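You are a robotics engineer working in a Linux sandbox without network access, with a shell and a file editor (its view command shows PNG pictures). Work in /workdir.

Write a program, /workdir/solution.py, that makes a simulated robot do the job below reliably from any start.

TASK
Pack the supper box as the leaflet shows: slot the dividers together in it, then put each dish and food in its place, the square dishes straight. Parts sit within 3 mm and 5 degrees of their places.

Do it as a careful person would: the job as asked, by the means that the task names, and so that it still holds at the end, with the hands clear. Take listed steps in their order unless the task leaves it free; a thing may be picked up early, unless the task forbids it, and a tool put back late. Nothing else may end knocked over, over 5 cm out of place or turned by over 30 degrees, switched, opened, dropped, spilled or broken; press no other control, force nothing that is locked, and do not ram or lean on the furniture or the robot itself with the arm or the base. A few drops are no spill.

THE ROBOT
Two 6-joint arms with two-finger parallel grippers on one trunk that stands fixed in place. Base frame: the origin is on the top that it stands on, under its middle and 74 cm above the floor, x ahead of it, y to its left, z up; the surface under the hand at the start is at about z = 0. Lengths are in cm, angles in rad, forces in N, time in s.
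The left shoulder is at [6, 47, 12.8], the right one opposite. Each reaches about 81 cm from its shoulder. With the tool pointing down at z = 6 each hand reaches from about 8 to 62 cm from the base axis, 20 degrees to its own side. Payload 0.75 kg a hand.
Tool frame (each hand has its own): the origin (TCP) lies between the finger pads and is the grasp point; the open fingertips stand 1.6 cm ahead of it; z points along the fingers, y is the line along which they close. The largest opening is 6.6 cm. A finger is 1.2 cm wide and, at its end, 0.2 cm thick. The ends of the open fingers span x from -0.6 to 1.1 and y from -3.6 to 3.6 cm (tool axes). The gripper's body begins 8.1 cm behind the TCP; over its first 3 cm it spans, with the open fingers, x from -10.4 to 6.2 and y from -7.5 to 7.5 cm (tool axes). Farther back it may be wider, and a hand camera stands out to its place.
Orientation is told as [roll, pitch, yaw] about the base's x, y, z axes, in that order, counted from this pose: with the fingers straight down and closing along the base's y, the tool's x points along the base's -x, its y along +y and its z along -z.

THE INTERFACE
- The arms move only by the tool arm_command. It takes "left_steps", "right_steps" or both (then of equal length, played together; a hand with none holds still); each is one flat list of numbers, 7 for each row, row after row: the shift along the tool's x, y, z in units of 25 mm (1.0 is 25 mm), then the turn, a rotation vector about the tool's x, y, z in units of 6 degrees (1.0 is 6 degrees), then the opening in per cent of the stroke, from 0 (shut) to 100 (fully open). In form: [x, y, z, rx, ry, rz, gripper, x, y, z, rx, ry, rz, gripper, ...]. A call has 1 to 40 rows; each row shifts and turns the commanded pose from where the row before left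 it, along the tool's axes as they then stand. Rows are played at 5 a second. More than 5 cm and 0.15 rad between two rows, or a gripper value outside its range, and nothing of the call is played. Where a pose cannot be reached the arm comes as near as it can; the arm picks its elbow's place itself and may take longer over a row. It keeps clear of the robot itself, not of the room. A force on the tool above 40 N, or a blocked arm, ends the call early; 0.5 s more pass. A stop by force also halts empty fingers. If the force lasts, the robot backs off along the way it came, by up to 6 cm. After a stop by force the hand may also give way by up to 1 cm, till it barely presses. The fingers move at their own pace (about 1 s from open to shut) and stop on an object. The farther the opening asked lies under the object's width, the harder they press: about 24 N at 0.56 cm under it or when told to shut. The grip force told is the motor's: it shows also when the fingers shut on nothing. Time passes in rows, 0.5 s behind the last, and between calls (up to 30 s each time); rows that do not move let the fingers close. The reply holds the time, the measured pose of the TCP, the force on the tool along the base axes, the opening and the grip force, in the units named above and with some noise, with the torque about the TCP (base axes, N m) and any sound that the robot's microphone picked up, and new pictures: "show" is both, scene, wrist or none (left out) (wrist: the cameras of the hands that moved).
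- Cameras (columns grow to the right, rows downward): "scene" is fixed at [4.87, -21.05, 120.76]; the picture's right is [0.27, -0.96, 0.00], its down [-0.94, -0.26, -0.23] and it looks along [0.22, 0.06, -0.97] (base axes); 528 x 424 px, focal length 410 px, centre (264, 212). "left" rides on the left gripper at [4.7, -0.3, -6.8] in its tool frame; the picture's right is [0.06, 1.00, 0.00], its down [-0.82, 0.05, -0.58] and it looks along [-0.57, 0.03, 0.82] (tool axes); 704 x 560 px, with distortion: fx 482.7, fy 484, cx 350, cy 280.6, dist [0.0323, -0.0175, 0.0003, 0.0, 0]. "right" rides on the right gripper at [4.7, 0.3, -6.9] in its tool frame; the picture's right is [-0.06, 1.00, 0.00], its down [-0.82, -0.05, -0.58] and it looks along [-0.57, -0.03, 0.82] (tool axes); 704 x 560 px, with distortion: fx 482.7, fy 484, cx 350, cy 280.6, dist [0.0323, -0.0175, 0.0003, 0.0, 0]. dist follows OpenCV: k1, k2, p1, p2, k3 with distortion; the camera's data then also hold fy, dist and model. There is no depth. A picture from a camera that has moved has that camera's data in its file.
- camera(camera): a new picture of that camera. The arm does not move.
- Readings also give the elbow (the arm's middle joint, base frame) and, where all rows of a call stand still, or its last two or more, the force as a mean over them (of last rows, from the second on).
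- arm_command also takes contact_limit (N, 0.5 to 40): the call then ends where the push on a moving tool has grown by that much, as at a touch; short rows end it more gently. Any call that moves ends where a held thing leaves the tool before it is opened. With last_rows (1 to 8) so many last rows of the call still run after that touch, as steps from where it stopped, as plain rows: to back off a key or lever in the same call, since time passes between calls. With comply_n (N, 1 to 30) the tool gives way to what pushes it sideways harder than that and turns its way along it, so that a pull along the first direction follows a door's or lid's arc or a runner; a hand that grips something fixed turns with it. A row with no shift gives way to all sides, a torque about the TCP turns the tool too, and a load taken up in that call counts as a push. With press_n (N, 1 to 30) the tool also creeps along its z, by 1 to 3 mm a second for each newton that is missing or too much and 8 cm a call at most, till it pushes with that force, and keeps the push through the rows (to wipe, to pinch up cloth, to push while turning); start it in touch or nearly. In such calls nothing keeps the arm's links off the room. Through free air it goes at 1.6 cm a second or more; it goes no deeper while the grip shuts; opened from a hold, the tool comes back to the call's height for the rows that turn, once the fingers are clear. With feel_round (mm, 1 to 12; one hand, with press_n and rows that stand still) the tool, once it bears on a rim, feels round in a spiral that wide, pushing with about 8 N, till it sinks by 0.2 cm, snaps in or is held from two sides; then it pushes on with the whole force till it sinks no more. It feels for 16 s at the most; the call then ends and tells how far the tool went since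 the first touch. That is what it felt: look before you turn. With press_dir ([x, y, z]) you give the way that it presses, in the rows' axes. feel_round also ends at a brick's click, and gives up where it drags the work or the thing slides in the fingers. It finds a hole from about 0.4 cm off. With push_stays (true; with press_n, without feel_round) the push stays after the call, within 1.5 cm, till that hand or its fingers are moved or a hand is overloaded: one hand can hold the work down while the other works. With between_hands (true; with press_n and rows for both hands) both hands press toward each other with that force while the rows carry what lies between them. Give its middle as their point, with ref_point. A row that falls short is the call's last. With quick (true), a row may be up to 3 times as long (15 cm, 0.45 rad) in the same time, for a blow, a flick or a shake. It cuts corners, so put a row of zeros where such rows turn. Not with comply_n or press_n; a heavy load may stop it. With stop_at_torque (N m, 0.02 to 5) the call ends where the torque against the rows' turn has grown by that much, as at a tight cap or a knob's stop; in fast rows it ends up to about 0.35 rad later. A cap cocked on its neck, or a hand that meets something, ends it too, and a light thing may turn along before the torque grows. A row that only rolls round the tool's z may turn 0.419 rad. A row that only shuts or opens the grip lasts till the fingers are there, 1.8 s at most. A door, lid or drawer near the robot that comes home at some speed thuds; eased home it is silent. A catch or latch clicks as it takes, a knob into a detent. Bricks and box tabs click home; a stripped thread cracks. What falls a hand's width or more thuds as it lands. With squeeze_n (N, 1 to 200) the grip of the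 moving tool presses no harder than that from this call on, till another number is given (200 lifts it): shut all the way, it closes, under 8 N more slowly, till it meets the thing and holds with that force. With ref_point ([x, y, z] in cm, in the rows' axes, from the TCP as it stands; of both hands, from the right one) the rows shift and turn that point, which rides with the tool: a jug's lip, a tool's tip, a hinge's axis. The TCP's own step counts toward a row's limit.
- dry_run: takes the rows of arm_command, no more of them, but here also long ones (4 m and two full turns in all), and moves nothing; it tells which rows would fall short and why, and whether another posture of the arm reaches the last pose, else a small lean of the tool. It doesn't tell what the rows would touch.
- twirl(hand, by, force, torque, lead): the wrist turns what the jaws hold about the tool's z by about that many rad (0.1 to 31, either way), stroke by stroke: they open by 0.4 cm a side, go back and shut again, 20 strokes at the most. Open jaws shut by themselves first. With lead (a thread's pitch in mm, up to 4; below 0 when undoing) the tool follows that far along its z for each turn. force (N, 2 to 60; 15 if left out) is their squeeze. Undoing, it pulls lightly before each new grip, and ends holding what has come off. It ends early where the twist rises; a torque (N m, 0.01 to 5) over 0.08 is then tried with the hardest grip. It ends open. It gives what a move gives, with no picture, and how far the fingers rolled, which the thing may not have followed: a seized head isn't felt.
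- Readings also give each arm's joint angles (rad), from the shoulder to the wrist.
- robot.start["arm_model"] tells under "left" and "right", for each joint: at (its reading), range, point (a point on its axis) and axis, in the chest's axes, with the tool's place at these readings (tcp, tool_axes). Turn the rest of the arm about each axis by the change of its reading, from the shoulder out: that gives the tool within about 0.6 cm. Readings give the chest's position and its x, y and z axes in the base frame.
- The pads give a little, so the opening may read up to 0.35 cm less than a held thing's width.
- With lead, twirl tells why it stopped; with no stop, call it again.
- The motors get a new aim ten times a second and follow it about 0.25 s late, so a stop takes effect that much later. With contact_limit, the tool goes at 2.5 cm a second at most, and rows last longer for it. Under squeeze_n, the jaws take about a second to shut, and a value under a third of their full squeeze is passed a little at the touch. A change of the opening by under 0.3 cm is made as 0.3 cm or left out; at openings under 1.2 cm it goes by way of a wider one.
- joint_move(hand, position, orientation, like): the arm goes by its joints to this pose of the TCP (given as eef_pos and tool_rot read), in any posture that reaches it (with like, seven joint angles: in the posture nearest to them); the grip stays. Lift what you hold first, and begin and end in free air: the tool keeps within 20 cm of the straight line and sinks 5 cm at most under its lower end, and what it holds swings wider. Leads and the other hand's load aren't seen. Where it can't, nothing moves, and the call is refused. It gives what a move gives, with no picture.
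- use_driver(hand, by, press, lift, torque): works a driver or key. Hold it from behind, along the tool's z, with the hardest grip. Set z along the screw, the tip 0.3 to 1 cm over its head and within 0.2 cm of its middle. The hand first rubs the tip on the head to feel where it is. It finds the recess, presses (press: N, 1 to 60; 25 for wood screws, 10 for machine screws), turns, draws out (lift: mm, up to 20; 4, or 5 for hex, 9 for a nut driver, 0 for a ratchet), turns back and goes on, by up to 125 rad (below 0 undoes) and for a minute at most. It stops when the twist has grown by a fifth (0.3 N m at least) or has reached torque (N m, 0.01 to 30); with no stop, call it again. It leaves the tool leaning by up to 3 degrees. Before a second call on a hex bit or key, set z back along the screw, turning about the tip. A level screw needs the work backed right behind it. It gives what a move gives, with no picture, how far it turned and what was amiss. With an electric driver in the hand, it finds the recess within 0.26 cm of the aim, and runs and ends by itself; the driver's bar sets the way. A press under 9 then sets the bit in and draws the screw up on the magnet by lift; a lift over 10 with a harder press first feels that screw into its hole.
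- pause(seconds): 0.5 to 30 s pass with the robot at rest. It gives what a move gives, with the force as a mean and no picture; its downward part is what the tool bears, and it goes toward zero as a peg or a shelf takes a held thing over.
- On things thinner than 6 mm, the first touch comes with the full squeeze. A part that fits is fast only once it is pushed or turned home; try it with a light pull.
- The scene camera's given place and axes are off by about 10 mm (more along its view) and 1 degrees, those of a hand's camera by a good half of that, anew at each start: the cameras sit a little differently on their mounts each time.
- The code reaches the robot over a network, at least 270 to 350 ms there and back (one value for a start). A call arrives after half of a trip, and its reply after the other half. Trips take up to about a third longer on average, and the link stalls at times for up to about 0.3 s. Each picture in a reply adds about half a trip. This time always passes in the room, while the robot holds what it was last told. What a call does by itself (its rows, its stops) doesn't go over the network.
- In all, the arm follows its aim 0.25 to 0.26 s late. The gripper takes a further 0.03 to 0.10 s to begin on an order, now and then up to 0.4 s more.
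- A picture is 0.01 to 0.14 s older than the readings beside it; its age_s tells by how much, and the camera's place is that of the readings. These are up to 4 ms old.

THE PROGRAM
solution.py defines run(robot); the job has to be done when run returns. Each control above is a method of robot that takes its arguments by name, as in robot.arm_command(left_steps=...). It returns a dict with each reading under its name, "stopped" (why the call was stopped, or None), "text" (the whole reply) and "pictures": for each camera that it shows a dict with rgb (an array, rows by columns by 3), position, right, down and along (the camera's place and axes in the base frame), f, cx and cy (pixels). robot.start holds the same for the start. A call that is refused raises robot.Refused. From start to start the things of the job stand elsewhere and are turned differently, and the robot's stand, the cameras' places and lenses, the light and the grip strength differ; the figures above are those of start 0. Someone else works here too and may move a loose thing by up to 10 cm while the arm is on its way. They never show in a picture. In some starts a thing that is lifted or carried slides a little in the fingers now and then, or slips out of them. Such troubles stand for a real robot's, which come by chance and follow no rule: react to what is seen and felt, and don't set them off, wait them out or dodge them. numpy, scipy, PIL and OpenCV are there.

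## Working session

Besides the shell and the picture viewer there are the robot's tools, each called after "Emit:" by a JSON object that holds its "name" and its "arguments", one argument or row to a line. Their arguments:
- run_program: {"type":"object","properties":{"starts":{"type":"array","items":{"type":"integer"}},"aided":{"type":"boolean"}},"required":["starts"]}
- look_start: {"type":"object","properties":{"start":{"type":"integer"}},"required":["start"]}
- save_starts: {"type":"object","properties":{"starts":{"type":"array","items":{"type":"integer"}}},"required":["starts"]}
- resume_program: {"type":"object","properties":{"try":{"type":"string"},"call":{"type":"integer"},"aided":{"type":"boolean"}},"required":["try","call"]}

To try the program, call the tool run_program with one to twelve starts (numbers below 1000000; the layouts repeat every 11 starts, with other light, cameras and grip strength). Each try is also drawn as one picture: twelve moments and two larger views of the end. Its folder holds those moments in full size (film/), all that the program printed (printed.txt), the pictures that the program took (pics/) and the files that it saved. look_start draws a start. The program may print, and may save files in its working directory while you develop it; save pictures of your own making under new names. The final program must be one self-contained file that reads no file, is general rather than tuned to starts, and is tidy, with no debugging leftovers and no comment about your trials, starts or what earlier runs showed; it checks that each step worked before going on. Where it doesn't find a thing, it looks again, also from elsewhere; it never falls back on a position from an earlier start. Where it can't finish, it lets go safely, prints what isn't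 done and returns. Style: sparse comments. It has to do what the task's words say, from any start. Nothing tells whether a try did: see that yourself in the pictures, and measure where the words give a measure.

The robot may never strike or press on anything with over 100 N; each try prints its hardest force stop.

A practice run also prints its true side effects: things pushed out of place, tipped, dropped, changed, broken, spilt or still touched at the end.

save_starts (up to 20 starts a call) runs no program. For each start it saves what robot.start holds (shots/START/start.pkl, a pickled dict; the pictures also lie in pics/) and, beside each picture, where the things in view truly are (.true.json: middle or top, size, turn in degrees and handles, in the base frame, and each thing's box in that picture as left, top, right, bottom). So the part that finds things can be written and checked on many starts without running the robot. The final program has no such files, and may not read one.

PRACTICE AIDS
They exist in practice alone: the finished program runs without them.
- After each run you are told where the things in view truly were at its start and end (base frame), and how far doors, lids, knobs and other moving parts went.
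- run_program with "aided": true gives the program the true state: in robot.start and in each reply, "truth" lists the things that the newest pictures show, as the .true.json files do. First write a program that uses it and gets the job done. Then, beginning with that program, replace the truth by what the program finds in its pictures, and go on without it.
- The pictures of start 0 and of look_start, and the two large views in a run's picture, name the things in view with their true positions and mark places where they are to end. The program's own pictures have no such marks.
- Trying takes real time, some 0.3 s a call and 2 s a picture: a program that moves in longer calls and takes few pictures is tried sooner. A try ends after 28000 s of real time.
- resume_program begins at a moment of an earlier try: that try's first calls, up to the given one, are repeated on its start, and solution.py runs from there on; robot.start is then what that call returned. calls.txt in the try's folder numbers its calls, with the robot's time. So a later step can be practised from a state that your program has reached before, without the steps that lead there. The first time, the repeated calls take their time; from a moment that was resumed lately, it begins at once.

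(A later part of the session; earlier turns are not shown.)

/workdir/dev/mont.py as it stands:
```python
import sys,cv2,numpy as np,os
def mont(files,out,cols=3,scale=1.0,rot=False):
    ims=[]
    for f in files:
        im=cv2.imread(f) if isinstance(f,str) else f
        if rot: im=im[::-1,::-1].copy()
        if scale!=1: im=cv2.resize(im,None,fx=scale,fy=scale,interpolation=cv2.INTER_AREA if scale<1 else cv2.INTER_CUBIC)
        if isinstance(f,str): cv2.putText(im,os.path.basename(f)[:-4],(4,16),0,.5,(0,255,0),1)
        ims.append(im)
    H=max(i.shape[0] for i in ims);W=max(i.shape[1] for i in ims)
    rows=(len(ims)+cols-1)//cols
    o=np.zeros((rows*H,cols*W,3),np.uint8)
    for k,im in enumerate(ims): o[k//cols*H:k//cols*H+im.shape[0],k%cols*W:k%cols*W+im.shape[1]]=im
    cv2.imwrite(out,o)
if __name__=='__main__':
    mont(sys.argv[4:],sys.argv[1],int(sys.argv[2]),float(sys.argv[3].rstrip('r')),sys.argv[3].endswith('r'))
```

View /workdir/w/a.png

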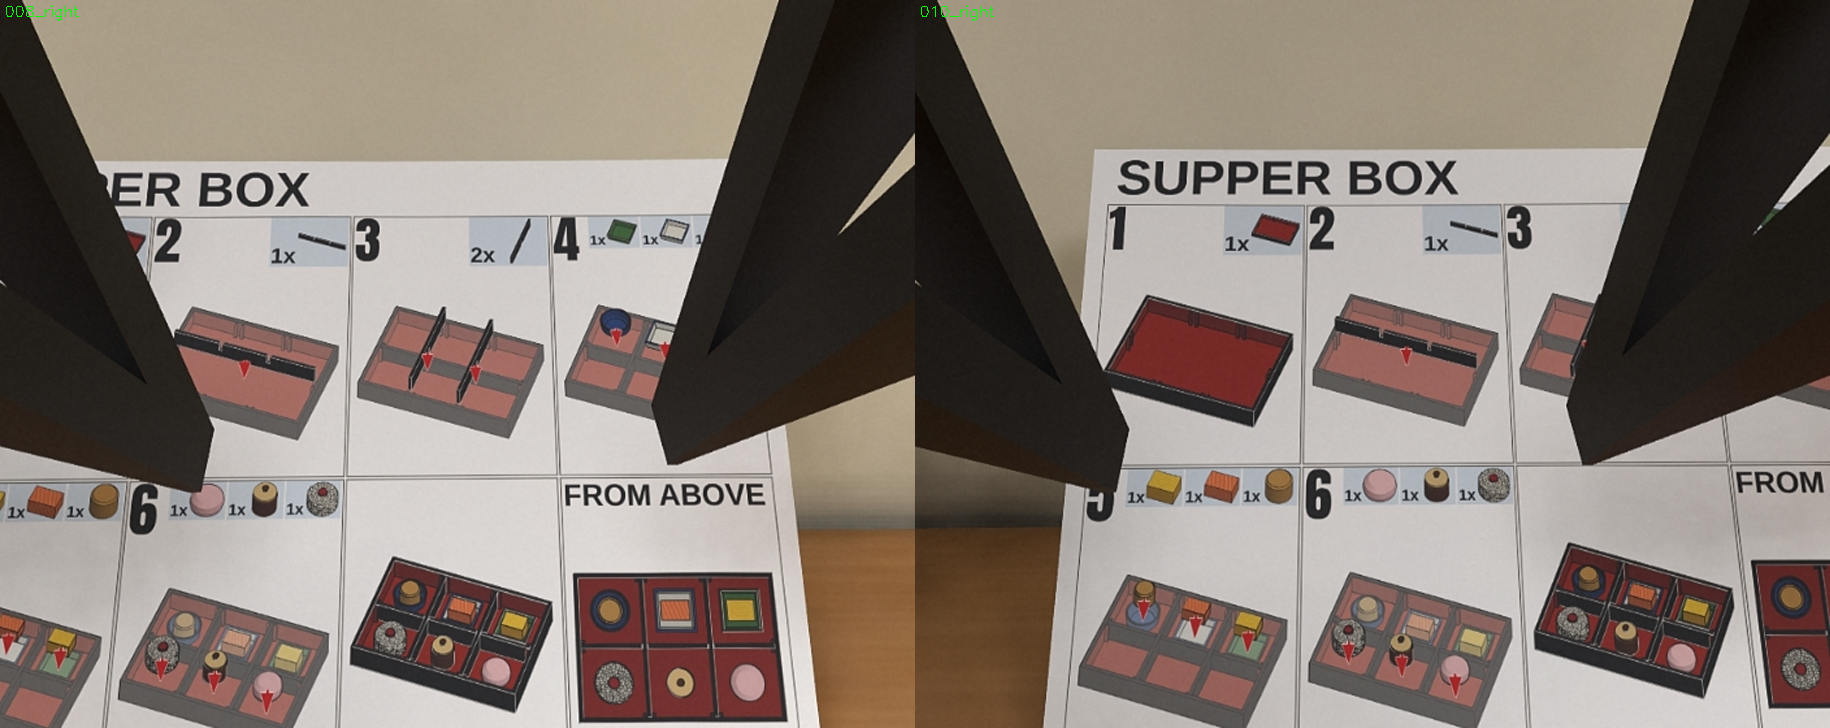

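View /workdir/w/b.png

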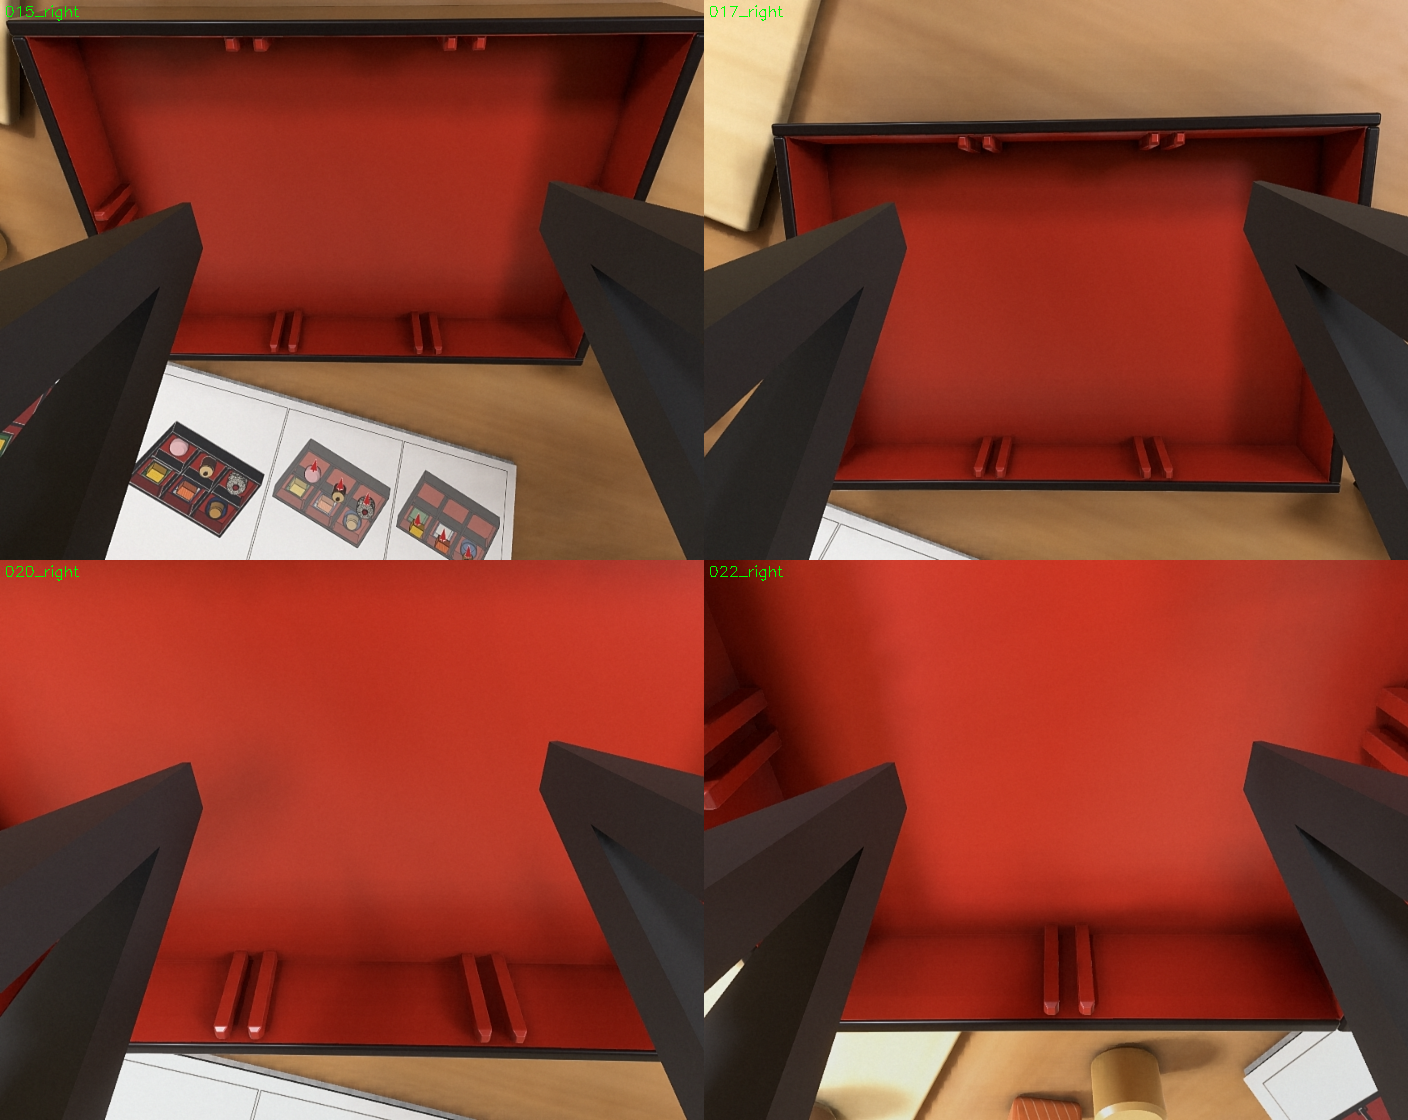

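View /workdir/w/c.png

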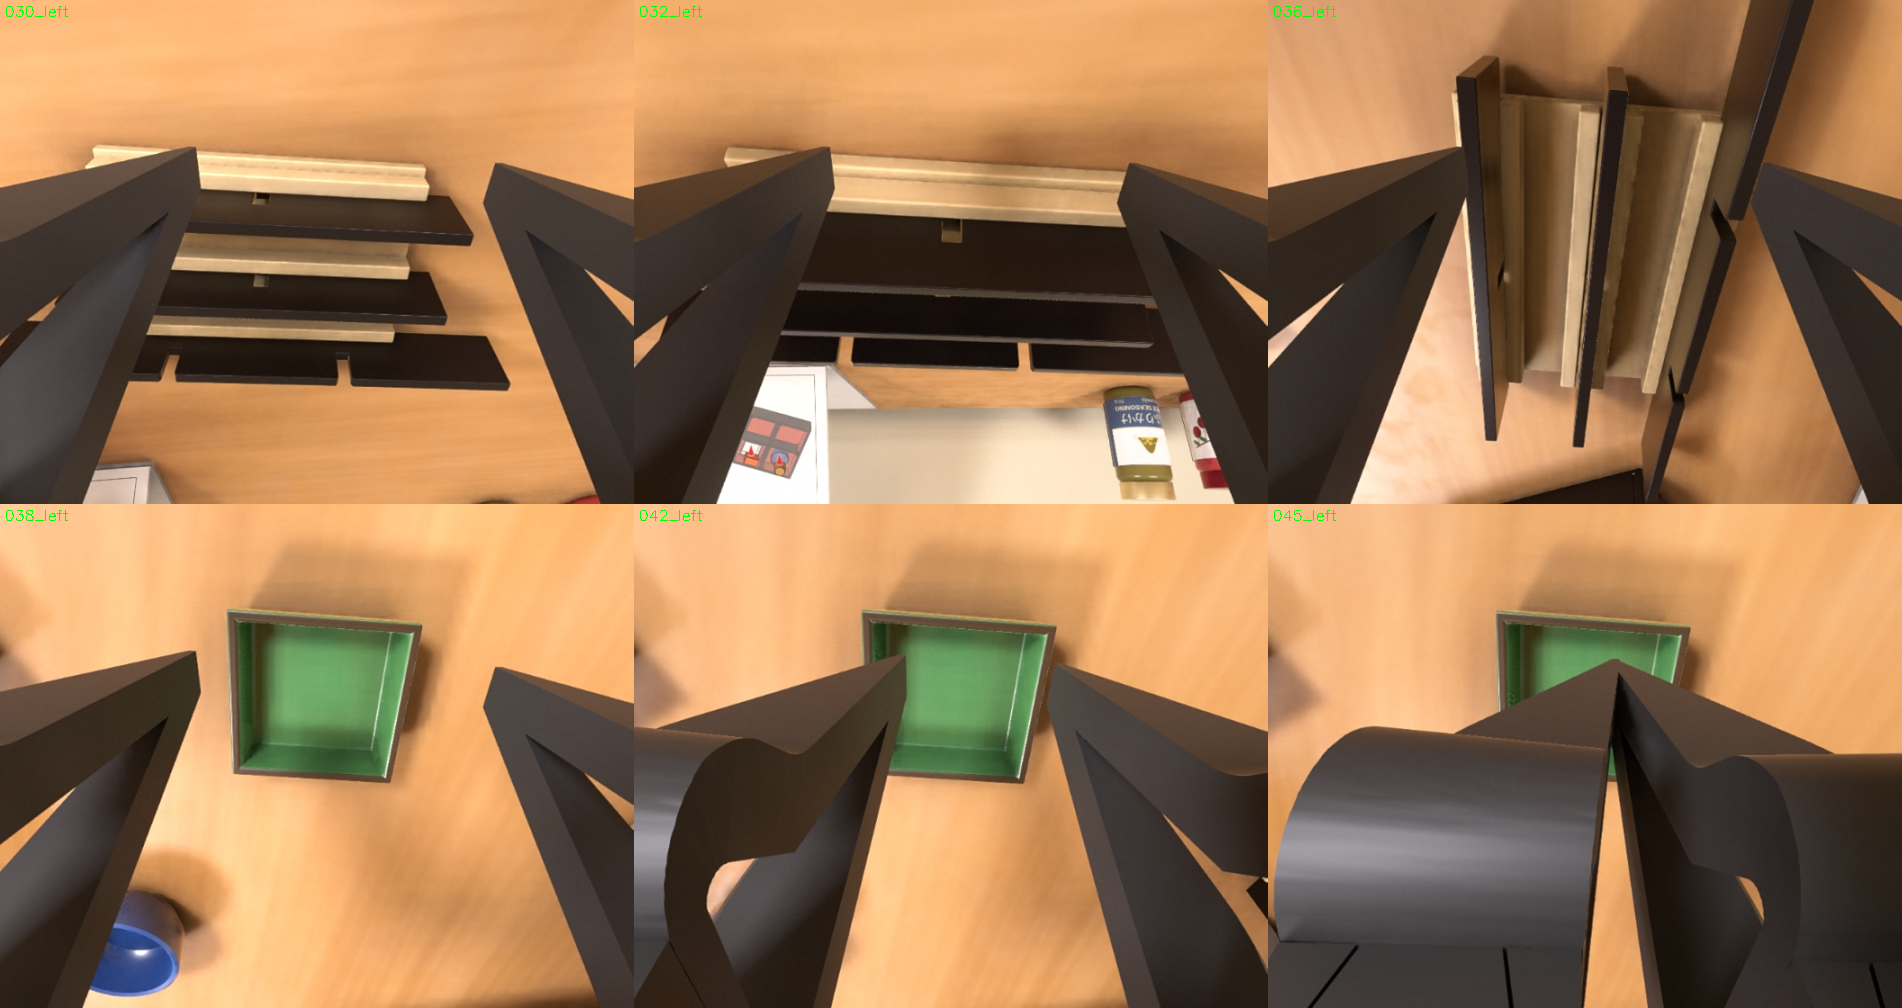

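```bash
cd /workdir; cat > dev/crop.py <<'EOF'
import sys,cv2,numpy as np
sys.path.insert(0,'/workdir/dev')
from mont import mont
# usage: crop.py out cols scale gamma file:x0,y0,x1,y1 ...
ims=[]
for a in sys.argv[5:]:
    f,b=a.split(':'); x0,y0,x1,y1=map(int,b.split(','))
    im=cv2.imread(f)[y0:y1,x0:x1]
    im=(255*(im/255.)**float(sys.argv[4])).astype(np.uint8)
    ims.append(im)
mont(ims,sys.argv[1],int(sys.argv[2]),float(sys.argv[3]))
EOF
P=runs/003_start0/pics; python3 dev/crop.py w/a.png 3 4 0.6 $P/017_right.png:50,100,190,220 $P/017_right.png:220,90,360,210 $P/017_right.png:560,90,700,210 $P/022_right.png:300,360,440,480 $P/022_right.png:560,380,700,500 $P/020_right.png:180,380,320,500 $P/022_right.png:0,120,140,260 $P/025_right.png:280,370,420,490 $P/015_right.png:40,150,180,270
python3 - <<'EOF'
import cv2,numpy as np,sys
sys.path.insert(0,'dev')
from mont import mont
c={0:(360,335,470,420),1:(290,390,420,490),2:(280,345,410,440),3:(410,360,530,450),4:(420,295,560,410),5:(390,325,540,430),6:(200,380,330,480),7:(380,360,530,470),8:(275,400,430,520),9:(255,440,390,540),10:(310,330,455,445),11:(370,340,480,425)}
ims=[]
for i,b in c.items():
    im=cv2.imread(f'shots/{i}/pics/000_right.png')[b[1]:b[3],b[0]:b[2]][::-1,::-1]
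    ims.append(cv2.resize(im,(400,310),interpolation=cv2.INTER_CUBIC))
mont(ims,'w/b.png',4,1)
EOF
```

```text
(no output)
```

View /workdir/w/a.png

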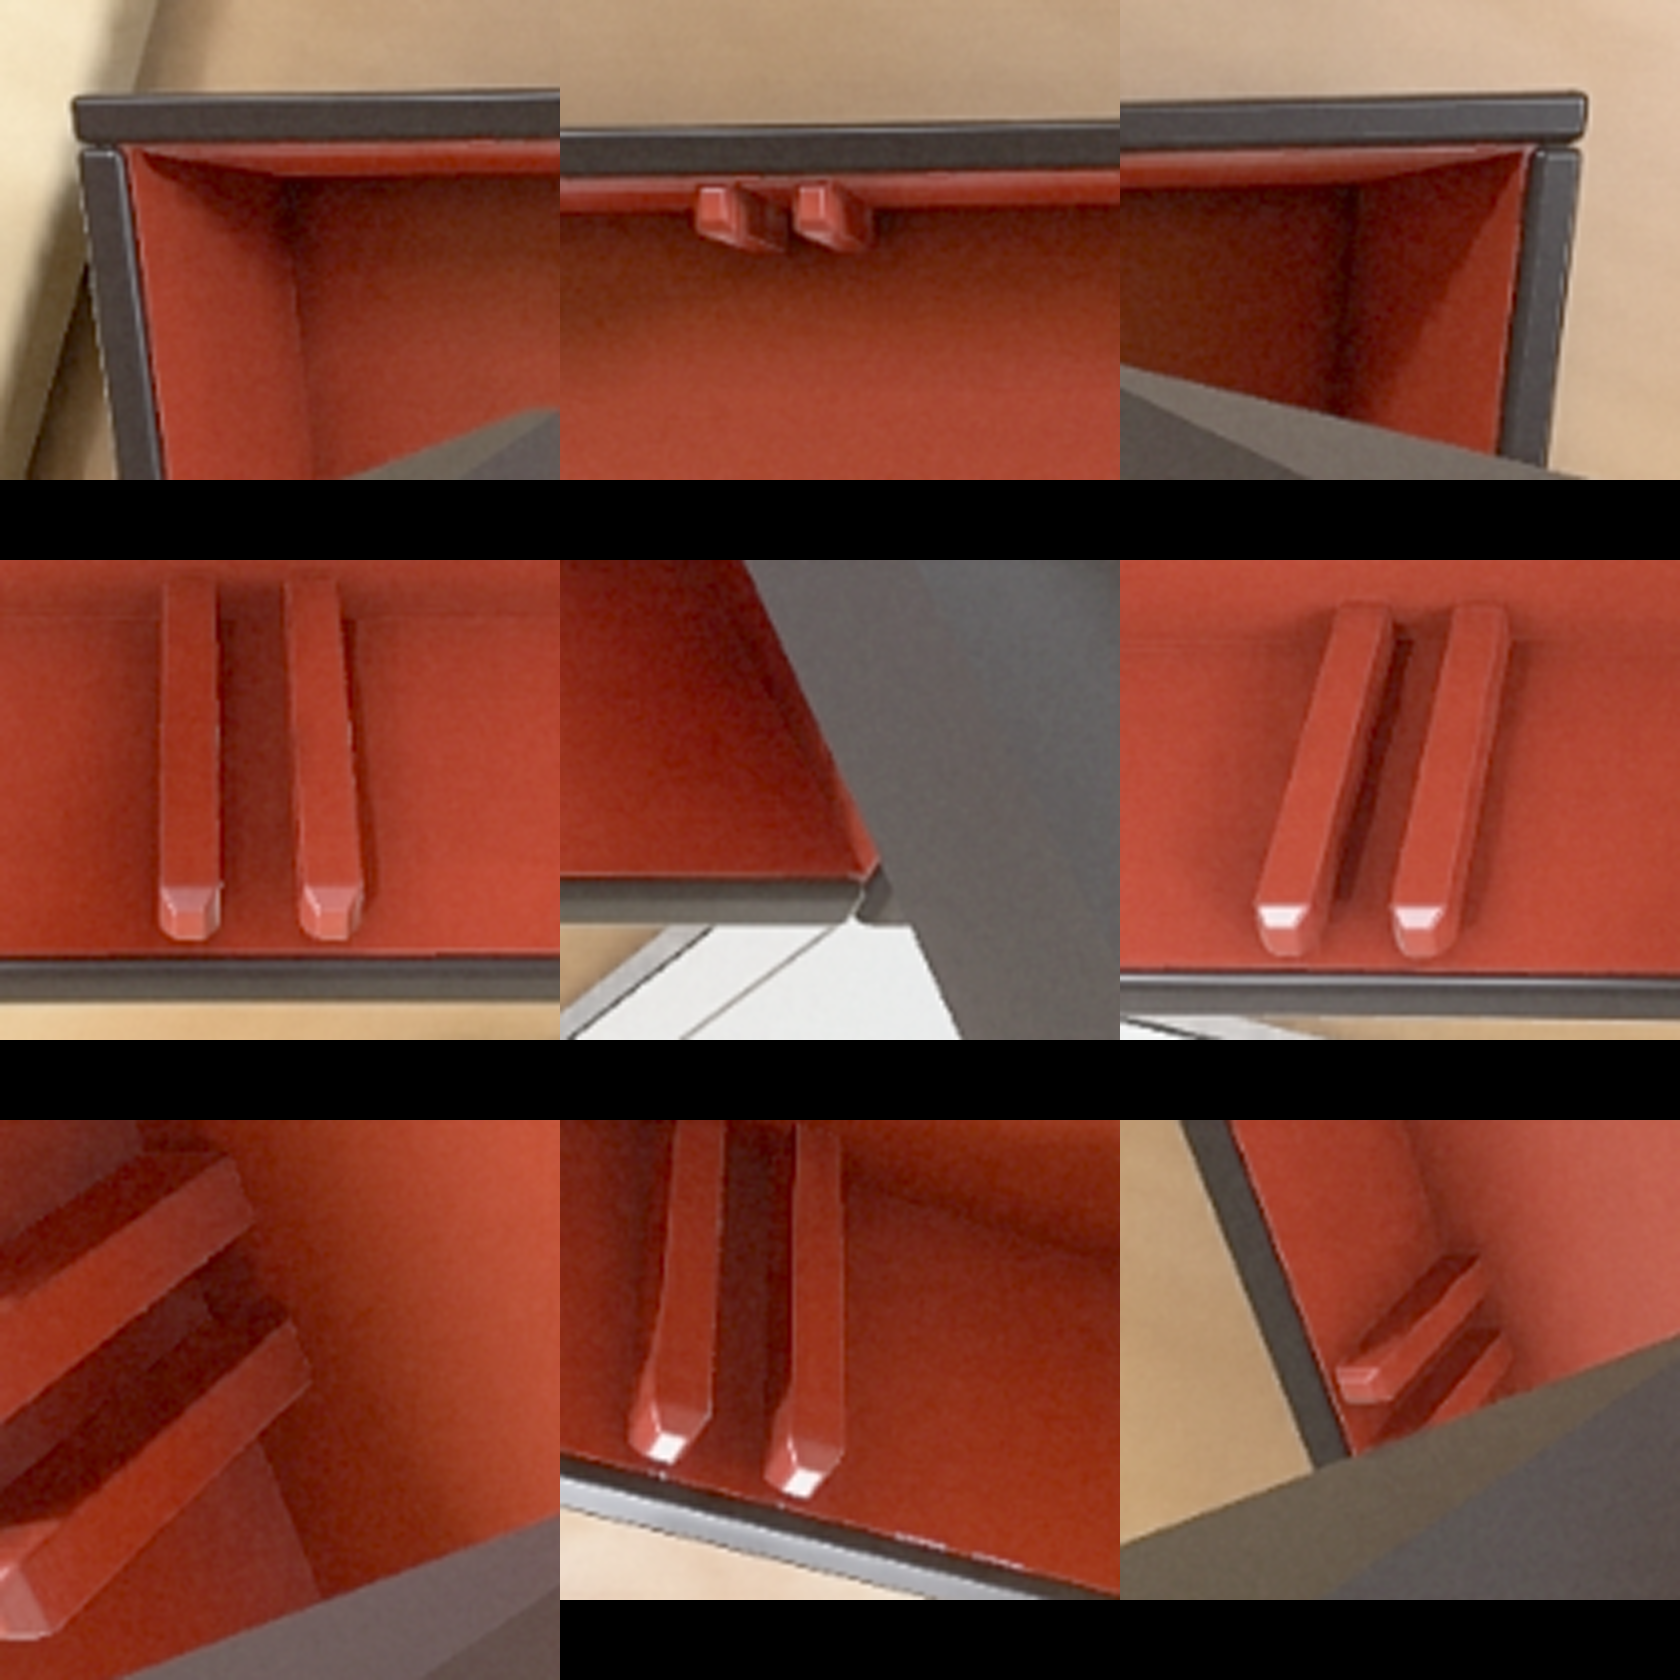

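View /workdir/w/b.png

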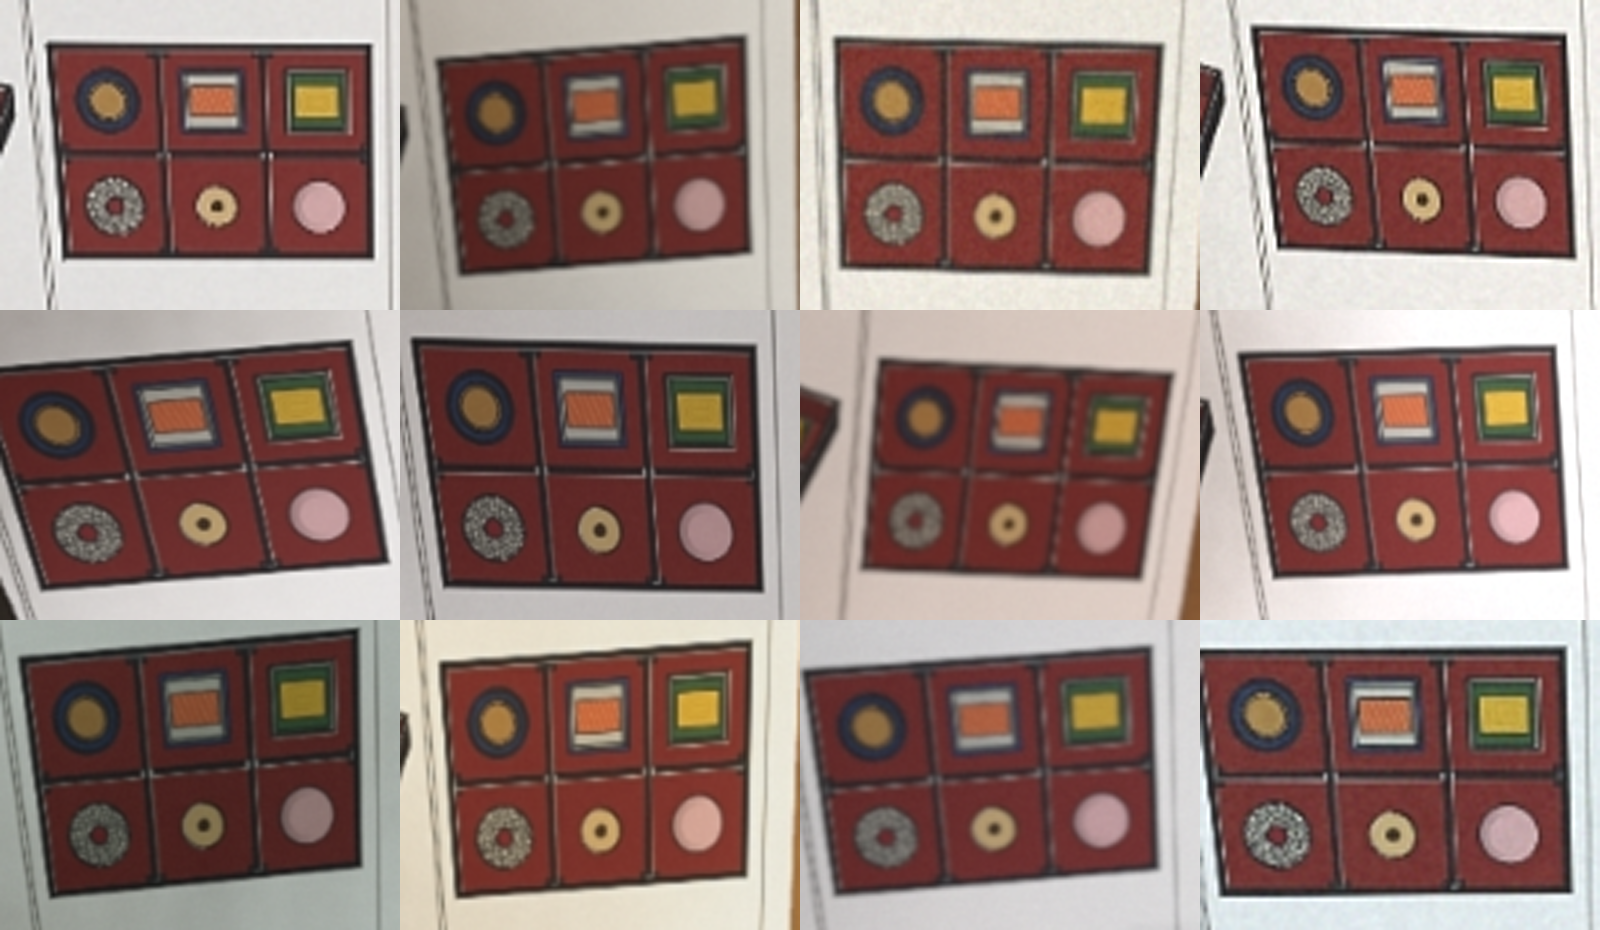

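```bash
cd /workdir; cat > dev/kin.py <<'EOF'
import numpy as np, pickle, os, sys, time
from scipy.spatial.transform import Rotation as Rot
R0=np.diag([-1.,1,-1])
SIDE={'left':-1,'right':1}
def rx(a): c,s=np.cos(a),np.sin(a); return np.array([[1,0,0],[0,c,-s],[0,s,c]])
def ry(a): c,s=np.cos(a),np.sin(a); return np.array([[c,0,s],[0,1,0],[-s,0,c]])
def rz(a): c,s=np.cos(a),np.sin(a); return np.array([[c,-s,0],[s,c,0],[0,0,1]])
def rmat(rpy): return Rot.from_euler('xyz',rpy).as_matrix()@R0
def down(yaw,tilt=0): return rz(np.radians(yaw))@ry(-np.radians(tilt))@R0
LT=19.97
LO=np.array([-3.054,-1.815,.035,-3.054,-1.83,-3.054]); HI=np.array([3.054,1.22,3.106,3.054,2.199,3.054])
def shoulder(h): return np.array([6,-47.*SIDE[h],12.8])
def fk(h,q):
    R=rz(q[0])@ry(q[1]); p=shoulder(h)+R@[6,0,30]
    R=R@ry(q[2]); p=p+R[:,2]*30
    R=R@rz(q[3])@ry(q[4])@rz(q[5])
    return p+R[:,2]*LT,R
def ik(h,p,R):
    w=np.asarray(p)-R[:,2]*LT-shoulder(h)
    q0=np.arctan2(w[1],w[0]); r=np.hypot(w[0],w[1]); d=np.linalg.norm(w); L1=np.hypot(6,30)
    c=(d*d-L1*L1-900)/(2*L1*30)
    if abs(c)>1: return None
    e=np.arccos(c); a=np.arctan2(r,w[2])-np.arctan2(30*np.sin(e),L1+30*c)
    q1=a-np.arctan2(6,30); q2=e+np.arctan2(6,30)
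    M=(rz(q0)@ry(q1+q2)).T@R
    q4=np.arccos(np.clip(M[2,2],-1,1)); q3=np.arctan2(M[1,2],M[0,2]); q5=np.arctan2(M[2,1],-M[2,0])
    return np.array([q0,q1,q2,q3,q4,q5])
def ok(q,m=.08): return q is not None and (q>LO+m).all() and (q<HI-m).all() and q[2]>.45 and abs(q[3])<1.4 and q[4]>.3
class Bot:
    def __init__(s,robot):
        s.r=robot; s.last=robot.start; s.log=[]
        s.cmd={h:s.pose(h) for h in('left','right')}; s.grip={'left':100,'right':100}
    def pose(s,h): return np.array(s.last[h+'_eef_pos'],float),rmat(s.last[h+'_tool_rot'])
    def play(s,h,poses,**k):
        p0,Ra=s.cmd[h]; out=[]
        for p,R in poses:
            out+=list(Ra.T@(p-p0)/2.5)+list(Rot.from_matrix(Ra.T@R).as_rotvec()/np.radians(6))+[s.grip[h]]
            p0,Ra=p,R
        s.cmd[h]=(p0,Ra); out=[float(x) for x in out]
        for i in range(0,len(out),280):
            s.last=s.r.arm_command(**{h+'_steps':out[i:i+280]},**k)
        q,Q=s.pose(h)
        print(h,'t',s.last['time_s'],'to',np.round(p0,2),'err',np.round(q-p0,2),np.round(np.degrees(Rot.from_matrix(Q@Ra.T).as_rotvec()),2),'F',s.last[h+'_ft_force'],'open',s.last[h+'_opening'],s.last[h+'_grip_force'],s.last['stopped'])
        return s.last
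    def go(s,h,p,R,step=2.5,ang=.13,grip=None,hold=0,**k):
        if grip is not None: s.grip[h]=grip
        p=np.array(p,float); p0,Ra=s.cmd[h]
        qa,qb=ik(h,p0,Ra),ik(h,p,R)
        n=max(1,int(np.ceil(max(np.linalg.norm(p-p0)/step,np.abs(qa-qb).sum()/ang/1.0 if False else Rot.from_matrix(Ra.T@R).magnitude()/ang))))
        while True:
            P=[(p0+(p-p0)*i/n,fk(h,qa+(qb-qa)*i/n)[1]) for i in range(n+1)]
            if max(Rot.from_matrix(a[1].T@b[1]).magnitude() for a,b in zip(P,P[1:]))<=ang*1.05: break
            n+=1
        return s.play(h,P[1:]+[P[-1]]*hold,**k)
    def snap(s,h,tag=''):
        r=s.r.camera(camera=h)
        s.log.append(dict(tag=tag,h=h,pic=r['pictures'][h],read={k:v for k,v in s.last.items() if k not in('pictures','text','truth')},truth=r.get('truth'),cmd=dict(s.cmd))); return r
    def save(s): pickle.dump(s.log,open('log.pkl','wb'))
EOF
cat dev/kin.py > solution.py; cat >> solution.py <<'EOF'
def run(robot):
    b=Bot(robot); rng=np.random.default_rng(0)
    T={t['name']:t for t in robot.start['truth']}
    c=np.array(T['lacquer supper box']['centre'])
    park={'left':([30,50,25],down(0)),'right':([30,-50,25],down(0))}
    for h in park: b.go(h,*park[h]); b.snap(h,'park')
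    for h in park:
        S=shoulder(h); n=0
        while n<45:
            az=np.degrees(np.arctan2(*(c-S)[1::-1]))
            R=down(az+rng.uniform(-130,130),rng.uniform(-35,25))@rx(rng.uniform(-.3,.3))
            look=R@np.array([-.5,0,.866]); d=rng.uniform(24,42)
            p=c+rng.uniform(-2,2,3)-look*d-R@[4.7,0,-6.8]
            q=ik(h,p,R)
            if not ok(q) or p[2]<13 or p[0]>42 or np.hypot(p[0],p[1])<22 or p[0]<12: continue
            p0,Ra=b.cmd[h]; qa=ik(h,p0,Ra)
            if not all(ok(ik(h,p0+(p-p0)*t,fk(h,qa+(q-qa)*t)[1]),.02) and np.hypot(*(p0+(p-p0)*t)[:2])>20 for t in np.linspace(0,1,10)): continue
            n+=1
            b.go(h,p,R,step=4,hold=2); b.snap(h,'box')
            if np.linalg.norm(b.pose(h)[0]-p)>2.5: print('short', b.last['text']); b.cmd[h]=b.pose(h)
        b.go(h,*park[h])
    b.save()
EOF
python3 - <<'EOF'
import sys; sys.path.insert(0,'/workdir/dev')
from kin import *
L=pickle.load(open('/workdir/runs/003_start0/log.pkl','rb'))
for i in range(5):
    s=pickle.load(open(f'/workdir/shots/{i}/start.pkl','rb'))
    for h in SIDE:
        p,R=np.array(s[h+'_eef_pos']),rmat(s[h+'_tool_rot'])
        c=s['pictures'][h]
        print(np.round(ik(h,p,R),3),s[h+'_joint angles'], np.round(R.T@(c['position']-p),2), np.round(R.T@c['right'],3),np.round(R.T@c['along'],3))
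EOF
```

```text
[-0.002 -0.068  1.735  0.002  1.491  0.003] [0.002, -0.066, 0.0, 1.733, -0.002, 1.492, -0.003] [ 4.8  -0.25 -6.84] [0.06  0.998 0.001] [-0.575  0.034  0.818]
[ 6.180e-01 -2.970e-01  1.482e+00 -1.000e-03  1.967e+00  6.160e-01] [0.618, -0.295, 0.0, 1.482, 0.0, 1.969, 0.616] [ 4.71  0.24 -6.88] [-0.06   0.998  0.001] [-0.575 -0.035  0.817]
[-7.260e-01  1.860e-01  1.368e+00  1.000e-03  1.601e+00 -7.220e-01] [0.726, 0.188, 0.0, 1.367, -0.002, 1.602, 0.721] [ 4.61 -0.34 -6.84] [ 0.062  0.998 -0.001] [-0.574  0.036  0.818]
[1.059e+00 3.320e-01 9.610e-01 1.000e-03 1.863e+00 1.053e+00] [1.059, 0.335, 0.0, 0.958, 0.002, 1.864, 1.052] [ 4.69  0.32 -6.87] [-0.058  0.998  0.001] [-0.574 -0.034  0.818]
[-0.002 -0.047  1.404  0.002  1.801 -0.004] [0.003, -0.044, 0.0, 1.401, -0.002, 1.801, 0.002] [ 4.55 -0.28 -6.84] [ 0.058  0.998 -0.   ] [-0.575  0.034  0.817]
[ 6.510e-01 -1.040e-01  1.450e+00 -1.000e-03  1.809e+00  6.490e-01] [0.651, -0.101, 0.0, 1.447, 0.0, 1.812, 0.649] [ 4.69  0.33 -6.9 ] [-0.061  0.998  0.   ] [-0.574 -0.035  0.818]
[3.490e-01 3.100e-02 1.624e+00 1.000e-03 1.516e+00 3.460e-01] [-0.349, 0.033, 0.0, 1.621, -0.002, 1.517, -0.347] [ 4.66 -0.35 -6.82] [ 0.06   0.998 -0.002] [-0.573  0.036  0.819]
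[ 6.310e-01 -2.260e-01  1.585e+00 -1.000e-03  1.797e+00  6.290e-01] [0.63, -0.225, 0.0, 1.583, 0.0, 1.798, 0.628] [ 4.7   0.27 -6.87] [-0.059  0.998 -0.002] [-0.574 -0.032  0.818]
[-9.830e-01  7.460e-01  4.600e-01  1.000e-03  1.952e+00 -9.780e-01] [0.983, 0.75, 0.0, 0.45, 0.0, 1.958, 0.977] [ 4.64 -0.19 -6.86] [ 0.06   0.998 -0.002] [-0.573  0.036  0.819]
[ 0.281 -0.113  1.643 -0.003  1.625  0.28 ] [0.279, -0.112, 0.0, 1.641, -0.002, 1.627, 0.279] [ 4.69  0.3  -6.88] [-0.06   0.998 -0.002] [-0.574 -0.033  0.818]
```

Emit:
{"name": "run_program", "arguments": {
  "starts": [8,6],
  "aided": true
}}

```text
start 8: the program ran to its end; ended at 356 s after 186 calls; force stops 0; side effects: none; picture: runs/004_start8/film.png
truly, at the start (base frame, cm): lacquer supper box middle [23.1, 7.2, 2.2], turned -7.0 degrees; long divider middle [51.1, 29.6, 2.4], turned -89.0 degrees; short divider middle [42.2, 29.5, 2.4], turned -89.0 degrees; short divider middle [46.7, 29.5, 2.4], turned -89.0 degrees; little blue bowl middle [30.1, 25.1, 1.3], turned 2.0 degrees; square white dish middle [15.8, 30.5, 0.9], turned -146.0 degrees; square green dish middle [23.6, 40.2, 0.9], turned -71.0 degrees; simmered radish round middle [45.3, -29.5, 1.6], turned 108.0 degrees; grilled salmon piece middle [49.0, -6.1, 1.2], turned -166.0 degrees; rolled omelette slice middle [20.4, -15.7, 1.2], turned -51.0 degrees; moulded rice cake middle [39.8, -17.9, 3.1], turned 25.0 degrees; lidded soy pot middle [38.7, -28.6, 3.7], turned 100.0 degrees; food board middle [32.4, -26.0, 0.6], turned -90.0 degrees; divider rack middle [46.7, 29.5, 0.8], turned -89.0 degrees; leaflet middle [66.0, 7.0, 13.3], turned -90.0 degrees
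truly, at the end (base frame, cm): lacquer supper box middle [23.1, 7.2, 2.2], turned -7.0 degrees; long divider middle [51.1, 29.6, 2.4], turned -89.0 degrees; short divider middle [42.2, 29.5, 2.4], turned -89.0 degrees; short divider middle [46.7, 29.5, 2.4], turned -89.0 degrees; little blue bowl middle [30.1, 25.1, 1.3], turned 2.0 degrees; square white dish middle [15.8, 30.5, 0.9], turned -146.0 degrees; square green dish middle [23.6, 40.2, 0.9], turned -71.0 degrees; simmered radish round middle [45.3, -29.5, 1.6], turned 108.0 degrees; grilled salmon piece middle [49.0, -6.1, 1.2], turned -166.0 degrees; rolled omelette slice middle [20.4, -15.7, 1.2], turned -51.0 degrees; moulded rice cake middle [39.8, -17.9, 3.1], turned 25.0 degrees; lidded soy pot middle [38.7, -28.6, 3.7], turned 100.0 degrees; pink bean sweet middle [20.0, -36.3, 1.6], turned -29.0 degrees; food board middle [32.4, -26.0, 0.6], turned -90.0 degrees; divider rack middle [46.7, 29.5, 0.8], turned -89.0 degrees; rice vinegar bottle middle [68.9, -45.0, 10.0], turned -99.0 degrees
ght t 288.4 to [22.3  -5.57 25.34] err [-0.13 -0.06 -0.94] [-1.13  0.14  0.26] F [-0.7, 0.1, -2.1] open 6.6 0.0 None
right t 293.4 to [25.16  2.64 31.58] err [-0.16 -0.37  0.08] [-0.28  0.   -0.22] F [-1.1, -4.9, -4.4] open 6.6 0.0 None
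right t 298.0 to [ 23.82 -12.59  18.69] err [-0.06  0.04 -0.21] [-0.2  -0.23  0.22] F [1.2, 3.1, 1.1] open 6.6 0.0 None
right t 302.6 to [24.18  7.25 21.48] err [-0.13 -0.3   0.11] [-0.05 -0.18 -0.19] F [-2.0, -6.5, -3.3] open 6.6 0.0 None
right t 306.4 to [30.89 -0.5  16.09] err [ 0.01 -0.25  0.4 ] [ 0.3  -0.59  0.  ] F [-1.6, -3.8, -0.5] open 6.6 0.1 None
right t 309.2 to [27.57  0.31 19.95] err [-0.    0.06 -0.77] [-0.87  0.23 -0.02] F [2.4, 4.9, 1.6] open 6.6 0.1 None
right t 312.9 to [33.02 -7.53 19.79] err [-0.19 -0.39  0.2 ] [ 0.24 -0.38  0.26] F [-3.6, -3.3, -1.9] open 6.6 0.1 None
right t 315.7 to [22.9  -2.24 16.36] err [-0.03 -0.09 -0.64] [-0.55 -0.02  0.22] F [1.1, 5.6, 0.3] open 6.6 0.1 None
right t 318.1 to [ 21.1  -10.9   17.09] err [-0.14 -0.08 -0.27] [-0.27 -0.34  0.05] F [2.0, 3.2, 1.1] open 6.6 0.1 None
right t 320.5 to [ 28.24 -12.13  24.91] err [-0.38 -0.41 -0.19] [ 0.07 -0.12 -0.34] F [-2.6, -2.7, -2.7] open 6.6 0.1 None
right t 323.1 to [31.55 -7.83 21.01] err [-0.27 -0.32  0.02] [ 0.01 -0.07 -0.07] F [-4.2, -3.5, -2.6] open 6.6 0.0 None
right t 325.7 to [24.93 -0.27 21.34] err [-0.1  -0.33 -0.02] [ 0.07 -0.21  0.11] F [-0.5, -1.5, 0.2] open 6.6 0.0 None
right t 328.3 to [31.64 -3.76 19.36] err [ 0.12 -0.32  0.36] [ 0.55 -0.54 -0.35] F [-0.9, -1.3, -0.3] open 6.6 0.0 None
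right t 332.3 to [23.72  1.88 27.28] err [-0.13  0.08 -0.72] [-0.65 -0.01 -0.09] F [1.6, 6.5, 3.0] open 6.6 0.1 None
right t 336.5 to [24.65 -1.93 15.1 ] err [ 0.   -0.05 -0.47] [-0.66 -0.12  0.63] F [1.3, 3.7, 0.2] open 6.6 0.0 None
right t 339.3 to [ 31.61 -17.48  19.4 ] err [ 0.22 -0.08 -0.25] [0.15 0.05 0.05] F [2.8, 2.9, 0.8] open 6.6 0.2 None
right t 342.3 to [34.38 -1.24 16.81] err [-0.19 -0.31 -0.02] [ 0.31  0.29 -0.05] F [-4.3, -4.2, -0.5] open 6.6 0.0 None
right t 345.1 to [30.17 -0.59 24.3 ] err [-0.2  -0.16  0.08] [ 0.04 -0.07  0.1 ] F [-3.2, -6.2, -3.5] open 6.6 0.0 None
right t 348.9 to [ 20.11 -15.46  23.72] err [-0.   -0.   -0.18] [-0.07 -0.22  0.32] F [1.8, 2.5, 1.3] open 6.6 0.0 None
right t 351.5 to [ 26.85 -14.83  23.08] err [-0.05 -0.42 -0.03] [ 0.17 -0.29 -0.32] F [-2.0, -2.1, -1.1] open 6.6 0.0 None
right t 355.9 to [ 30. -50.  25.] err [-0.44 -0.15 -0.61] [1.2  0.29 0.4 ] F [-2.7, 0.0, -1.9] open 6.6 0.1 None

start 6: the program ran to its end; ended at 369 s after 186 calls; force stops 0; side effects: none; picture: runs/004_start6/film.png
truly, at the start (base frame, cm): lacquer supper box middle [35.4, -6.4, 2.2], turned -82.0 degrees; long divider middle [52.1, 21.4, 2.4], turned -80.0 degrees; short divider middle [43.3, 19.8, 2.4], turned -80.0 degrees; short divider middle [47.7, 20.6, 2.4], turned -80.0 degrees; little blue bowl middle [44.4, 36.0, 1.3], turned 21.0 degrees; square white dish middle [19.6, 14.8, 0.9], turned -82.0 degrees; square green dish middle [19.6, 33.4, 0.9], turned 29.0 degrees; simmered radish round middle [40.1, -56.7, 1.6], turned 143.0 degrees; grilled salmon piece middle [55.6, -14.4, 1.2], turned -62.0 degrees; rolled omelette slice middle [42.9, -30.6, 2.4], turned 16.0 degrees; moulded rice cake middle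 [21.5, -28.3, 1.9], turned 13.0 degrees; lidded soy pot middle [24.8, -51.3, 2.5], turned 36.0 degrees; pink bean sweet middle [50.0, -28.9, 1.6], turned 44.0 degrees; divider rack middle [47.7, 20.6, 0.8], turned -80.0 degrees; food board middle [37.4, -41.0, 0.6], turned -90.0 degrees; leaflet middle [70.2, -14.3, 13.3], turned -89.0 degrees
truly, at the end (base frame, cm): lacquer supper box middle [35.4, -6.4, 2.2], turned -82.0 degrees; long divider middle [52.1, 21.4, 2.4], turned -80.0 degrees; short divider middle [43.3, 19.8, 2.4], turned -80.0 degrees; short divider middle [47.7, 20.6, 2.4], turned -80.0 degrees; little blue bowl middle [44.4, 36.0, 1.3], turned 21.0 degrees; square white dish middle [19.6, 14.8, 0.9], turned -82.0 degrees; square green dish middle [19.6, 33.4, 0.9], turned 29.0 degrees; simmered radish round middle [40.1, -56.7, 1.6], turned 143.0 degrees; grilled salmon piece middle [55.6, -14.4, 1.2], turned -62.0 degrees; rolled omelette slice middle [42.9, -30.6, 2.4], turned 16.0 degrees; moulded rice cake middle [21.5, -28.3, 1.9], turned 13.0 degrees; lidded soy pot middle [24.8, -51.3, 2.5], turned 36.0 degrees; pink bean sweet middle [50.0, -28.9, 1.6], turned 44.0 degrees; food board middle [37.4, -41.0, 0.6], turned -90.0 degrees; divider rack middle [47.7, 20.6, 0.8], turned -80.0 degrees
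2.5  -8.82 25.41] err [ 0.22  0.14 -0.54] [-0.66  0.19  0.19] F [2.3, 4.5, 1.4] open 6.6 0.1 None
right t 292.6 to [ 37.37 -16.81  18.27] err [-0.06  0.01 -0.  ] [ 0.04  0.13 -0.08] F [-2.5, -3.7, -1.2] open 6.6 0.0 None
right t 294.8 to [ 37.8  -15.89  16.95] err [-0.07 -0.07  0.06] [ 0.06 -0.11 -0.21] F [-2.7, -2.4, -1.5] open 6.6 0.1 None
right t 297.4 to [ 34.36 -14.44  16.94] err [ 0.11  0.08 -0.58] [-0.53  0.62 -0.23] F [3.0, 4.0, 1.6] open 6.6 0.1 None
right t 300.2 to [ 30.87 -18.42  25.34] err [-0.09  0.06 -0.88] [-1.16  0.65  0.44] F [-0.2, 0.4, -2.2] open 6.6 0.0 None
right t 304.5 to [ 28.63 -12.57  26.7 ] err [-0.14 -0.23  0.1 ] [-0.29 -0.3   0.49] F [-2.5, -2.4, -1.1] open 6.6 0.0 None
right t 311.5 to [ 36.29 -11.11  31.58] err [ 0.12  0.18 -0.38] [-0.36  0.26 -0.28] F [2.4, 4.2, 1.8] open 6.6 0.1 None
right t 316.7 to [ 34.6  -12.48  21.24] err [-0.12 -0.01  0.23] [ 0.15 -0.09  0.26] F [-5.2, -5.3, -2.6] open 6.6 0.1 None
right t 319.9 to [ 30.4  -25.63  18.69] err [ 0.06  0.05 -0.1 ] [-0.05  0.13  0.08] F [3.4, 2.7, 1.1] open 6.6 0.0 None
right t 324.6 to [36.11 -6.75 21.48] err [-0.05 -0.16  0.1 ] [ 0.16 -0.15 -0.29] F [-2.4, -4.0, -1.8] open 6.6 0.1 None
right t 328.4 to [ 41.07 -15.67  16.09] err [-0.13 -0.07  0.11] [0.03 0.21 0.23] F [-3.3, -2.9, -1.2] open 6.6 0.2 None
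right t 331.2 to [ 31.34 -11.64  18.12] err [ 0.1   0.3  -0.55] [-0.44  0.13  0.61] F [1.2, 5.1, -0.1] open 6.6 0.0 None
right t 334.8 to [ 27.05 -13.31  25.76] err [ 0.02  0.11 -0.84] [-1.2   0.59  0.47] F [0.9, 0.7, -1.2] open 6.6 0.1 None
right t 337.4 to [24.07 -7.55 15.15] err [0.09 0.13 0.48] [ 0.51 -0.34  0.16] F [0.0, -0.2, 1.9] open 6.6 0.0 None
right t 342.0 to [27.32  0.9  17.95] err [-0.09 -0.06 -0.03] [-0.35 -0.12  0.74] F [-1.8, -4.5, -1.2] open 6.6 0.0 None
right t 349.3 to [ 37.84 -14.19  19.95] err [ 0.08  0.23 -0.46] [-0.66  0.64  0.22] F [2.8, 3.6, 0.5] open 6.6 0.1 None
right t 353.1 to [ 41.95 -17.34  22.65] err [-0.05 -0.05  0.16] [ 0.11 -0.14  0.24] F [-4.5, -2.8, -1.3] open 6.6 0.1 None
right t 357.1 to [28.82 -6.16 17.85] err [0.05 0.18 0.41] [ 0.24 -0.35  0.3 ] F [0.0, 1.2, 1.3] open 6.6 0.1 None
right t 361.1 to [ 40.33 -22.92  19.79] err [ 0.14  0.13 -0.58] [-0.37  0.84 -0.17] F [4.6, 1.7, 0.1] open 6.6 0.1 None
right t 364.0 to [ 32.37 -14.75  16.36] err [ 0.04  0.31 -0.62] [-0.36  0.7   0.36] F [1.9, 3.7, -0.1] open 6.6 0.0 None
right t 368.4 to [ 30. -50.  25.] err [-0.13  0.27 -0.39] [0.92 0.63 0.28] F [-1.1, 0.7, -1.6] open 6.6 0.0 None
```

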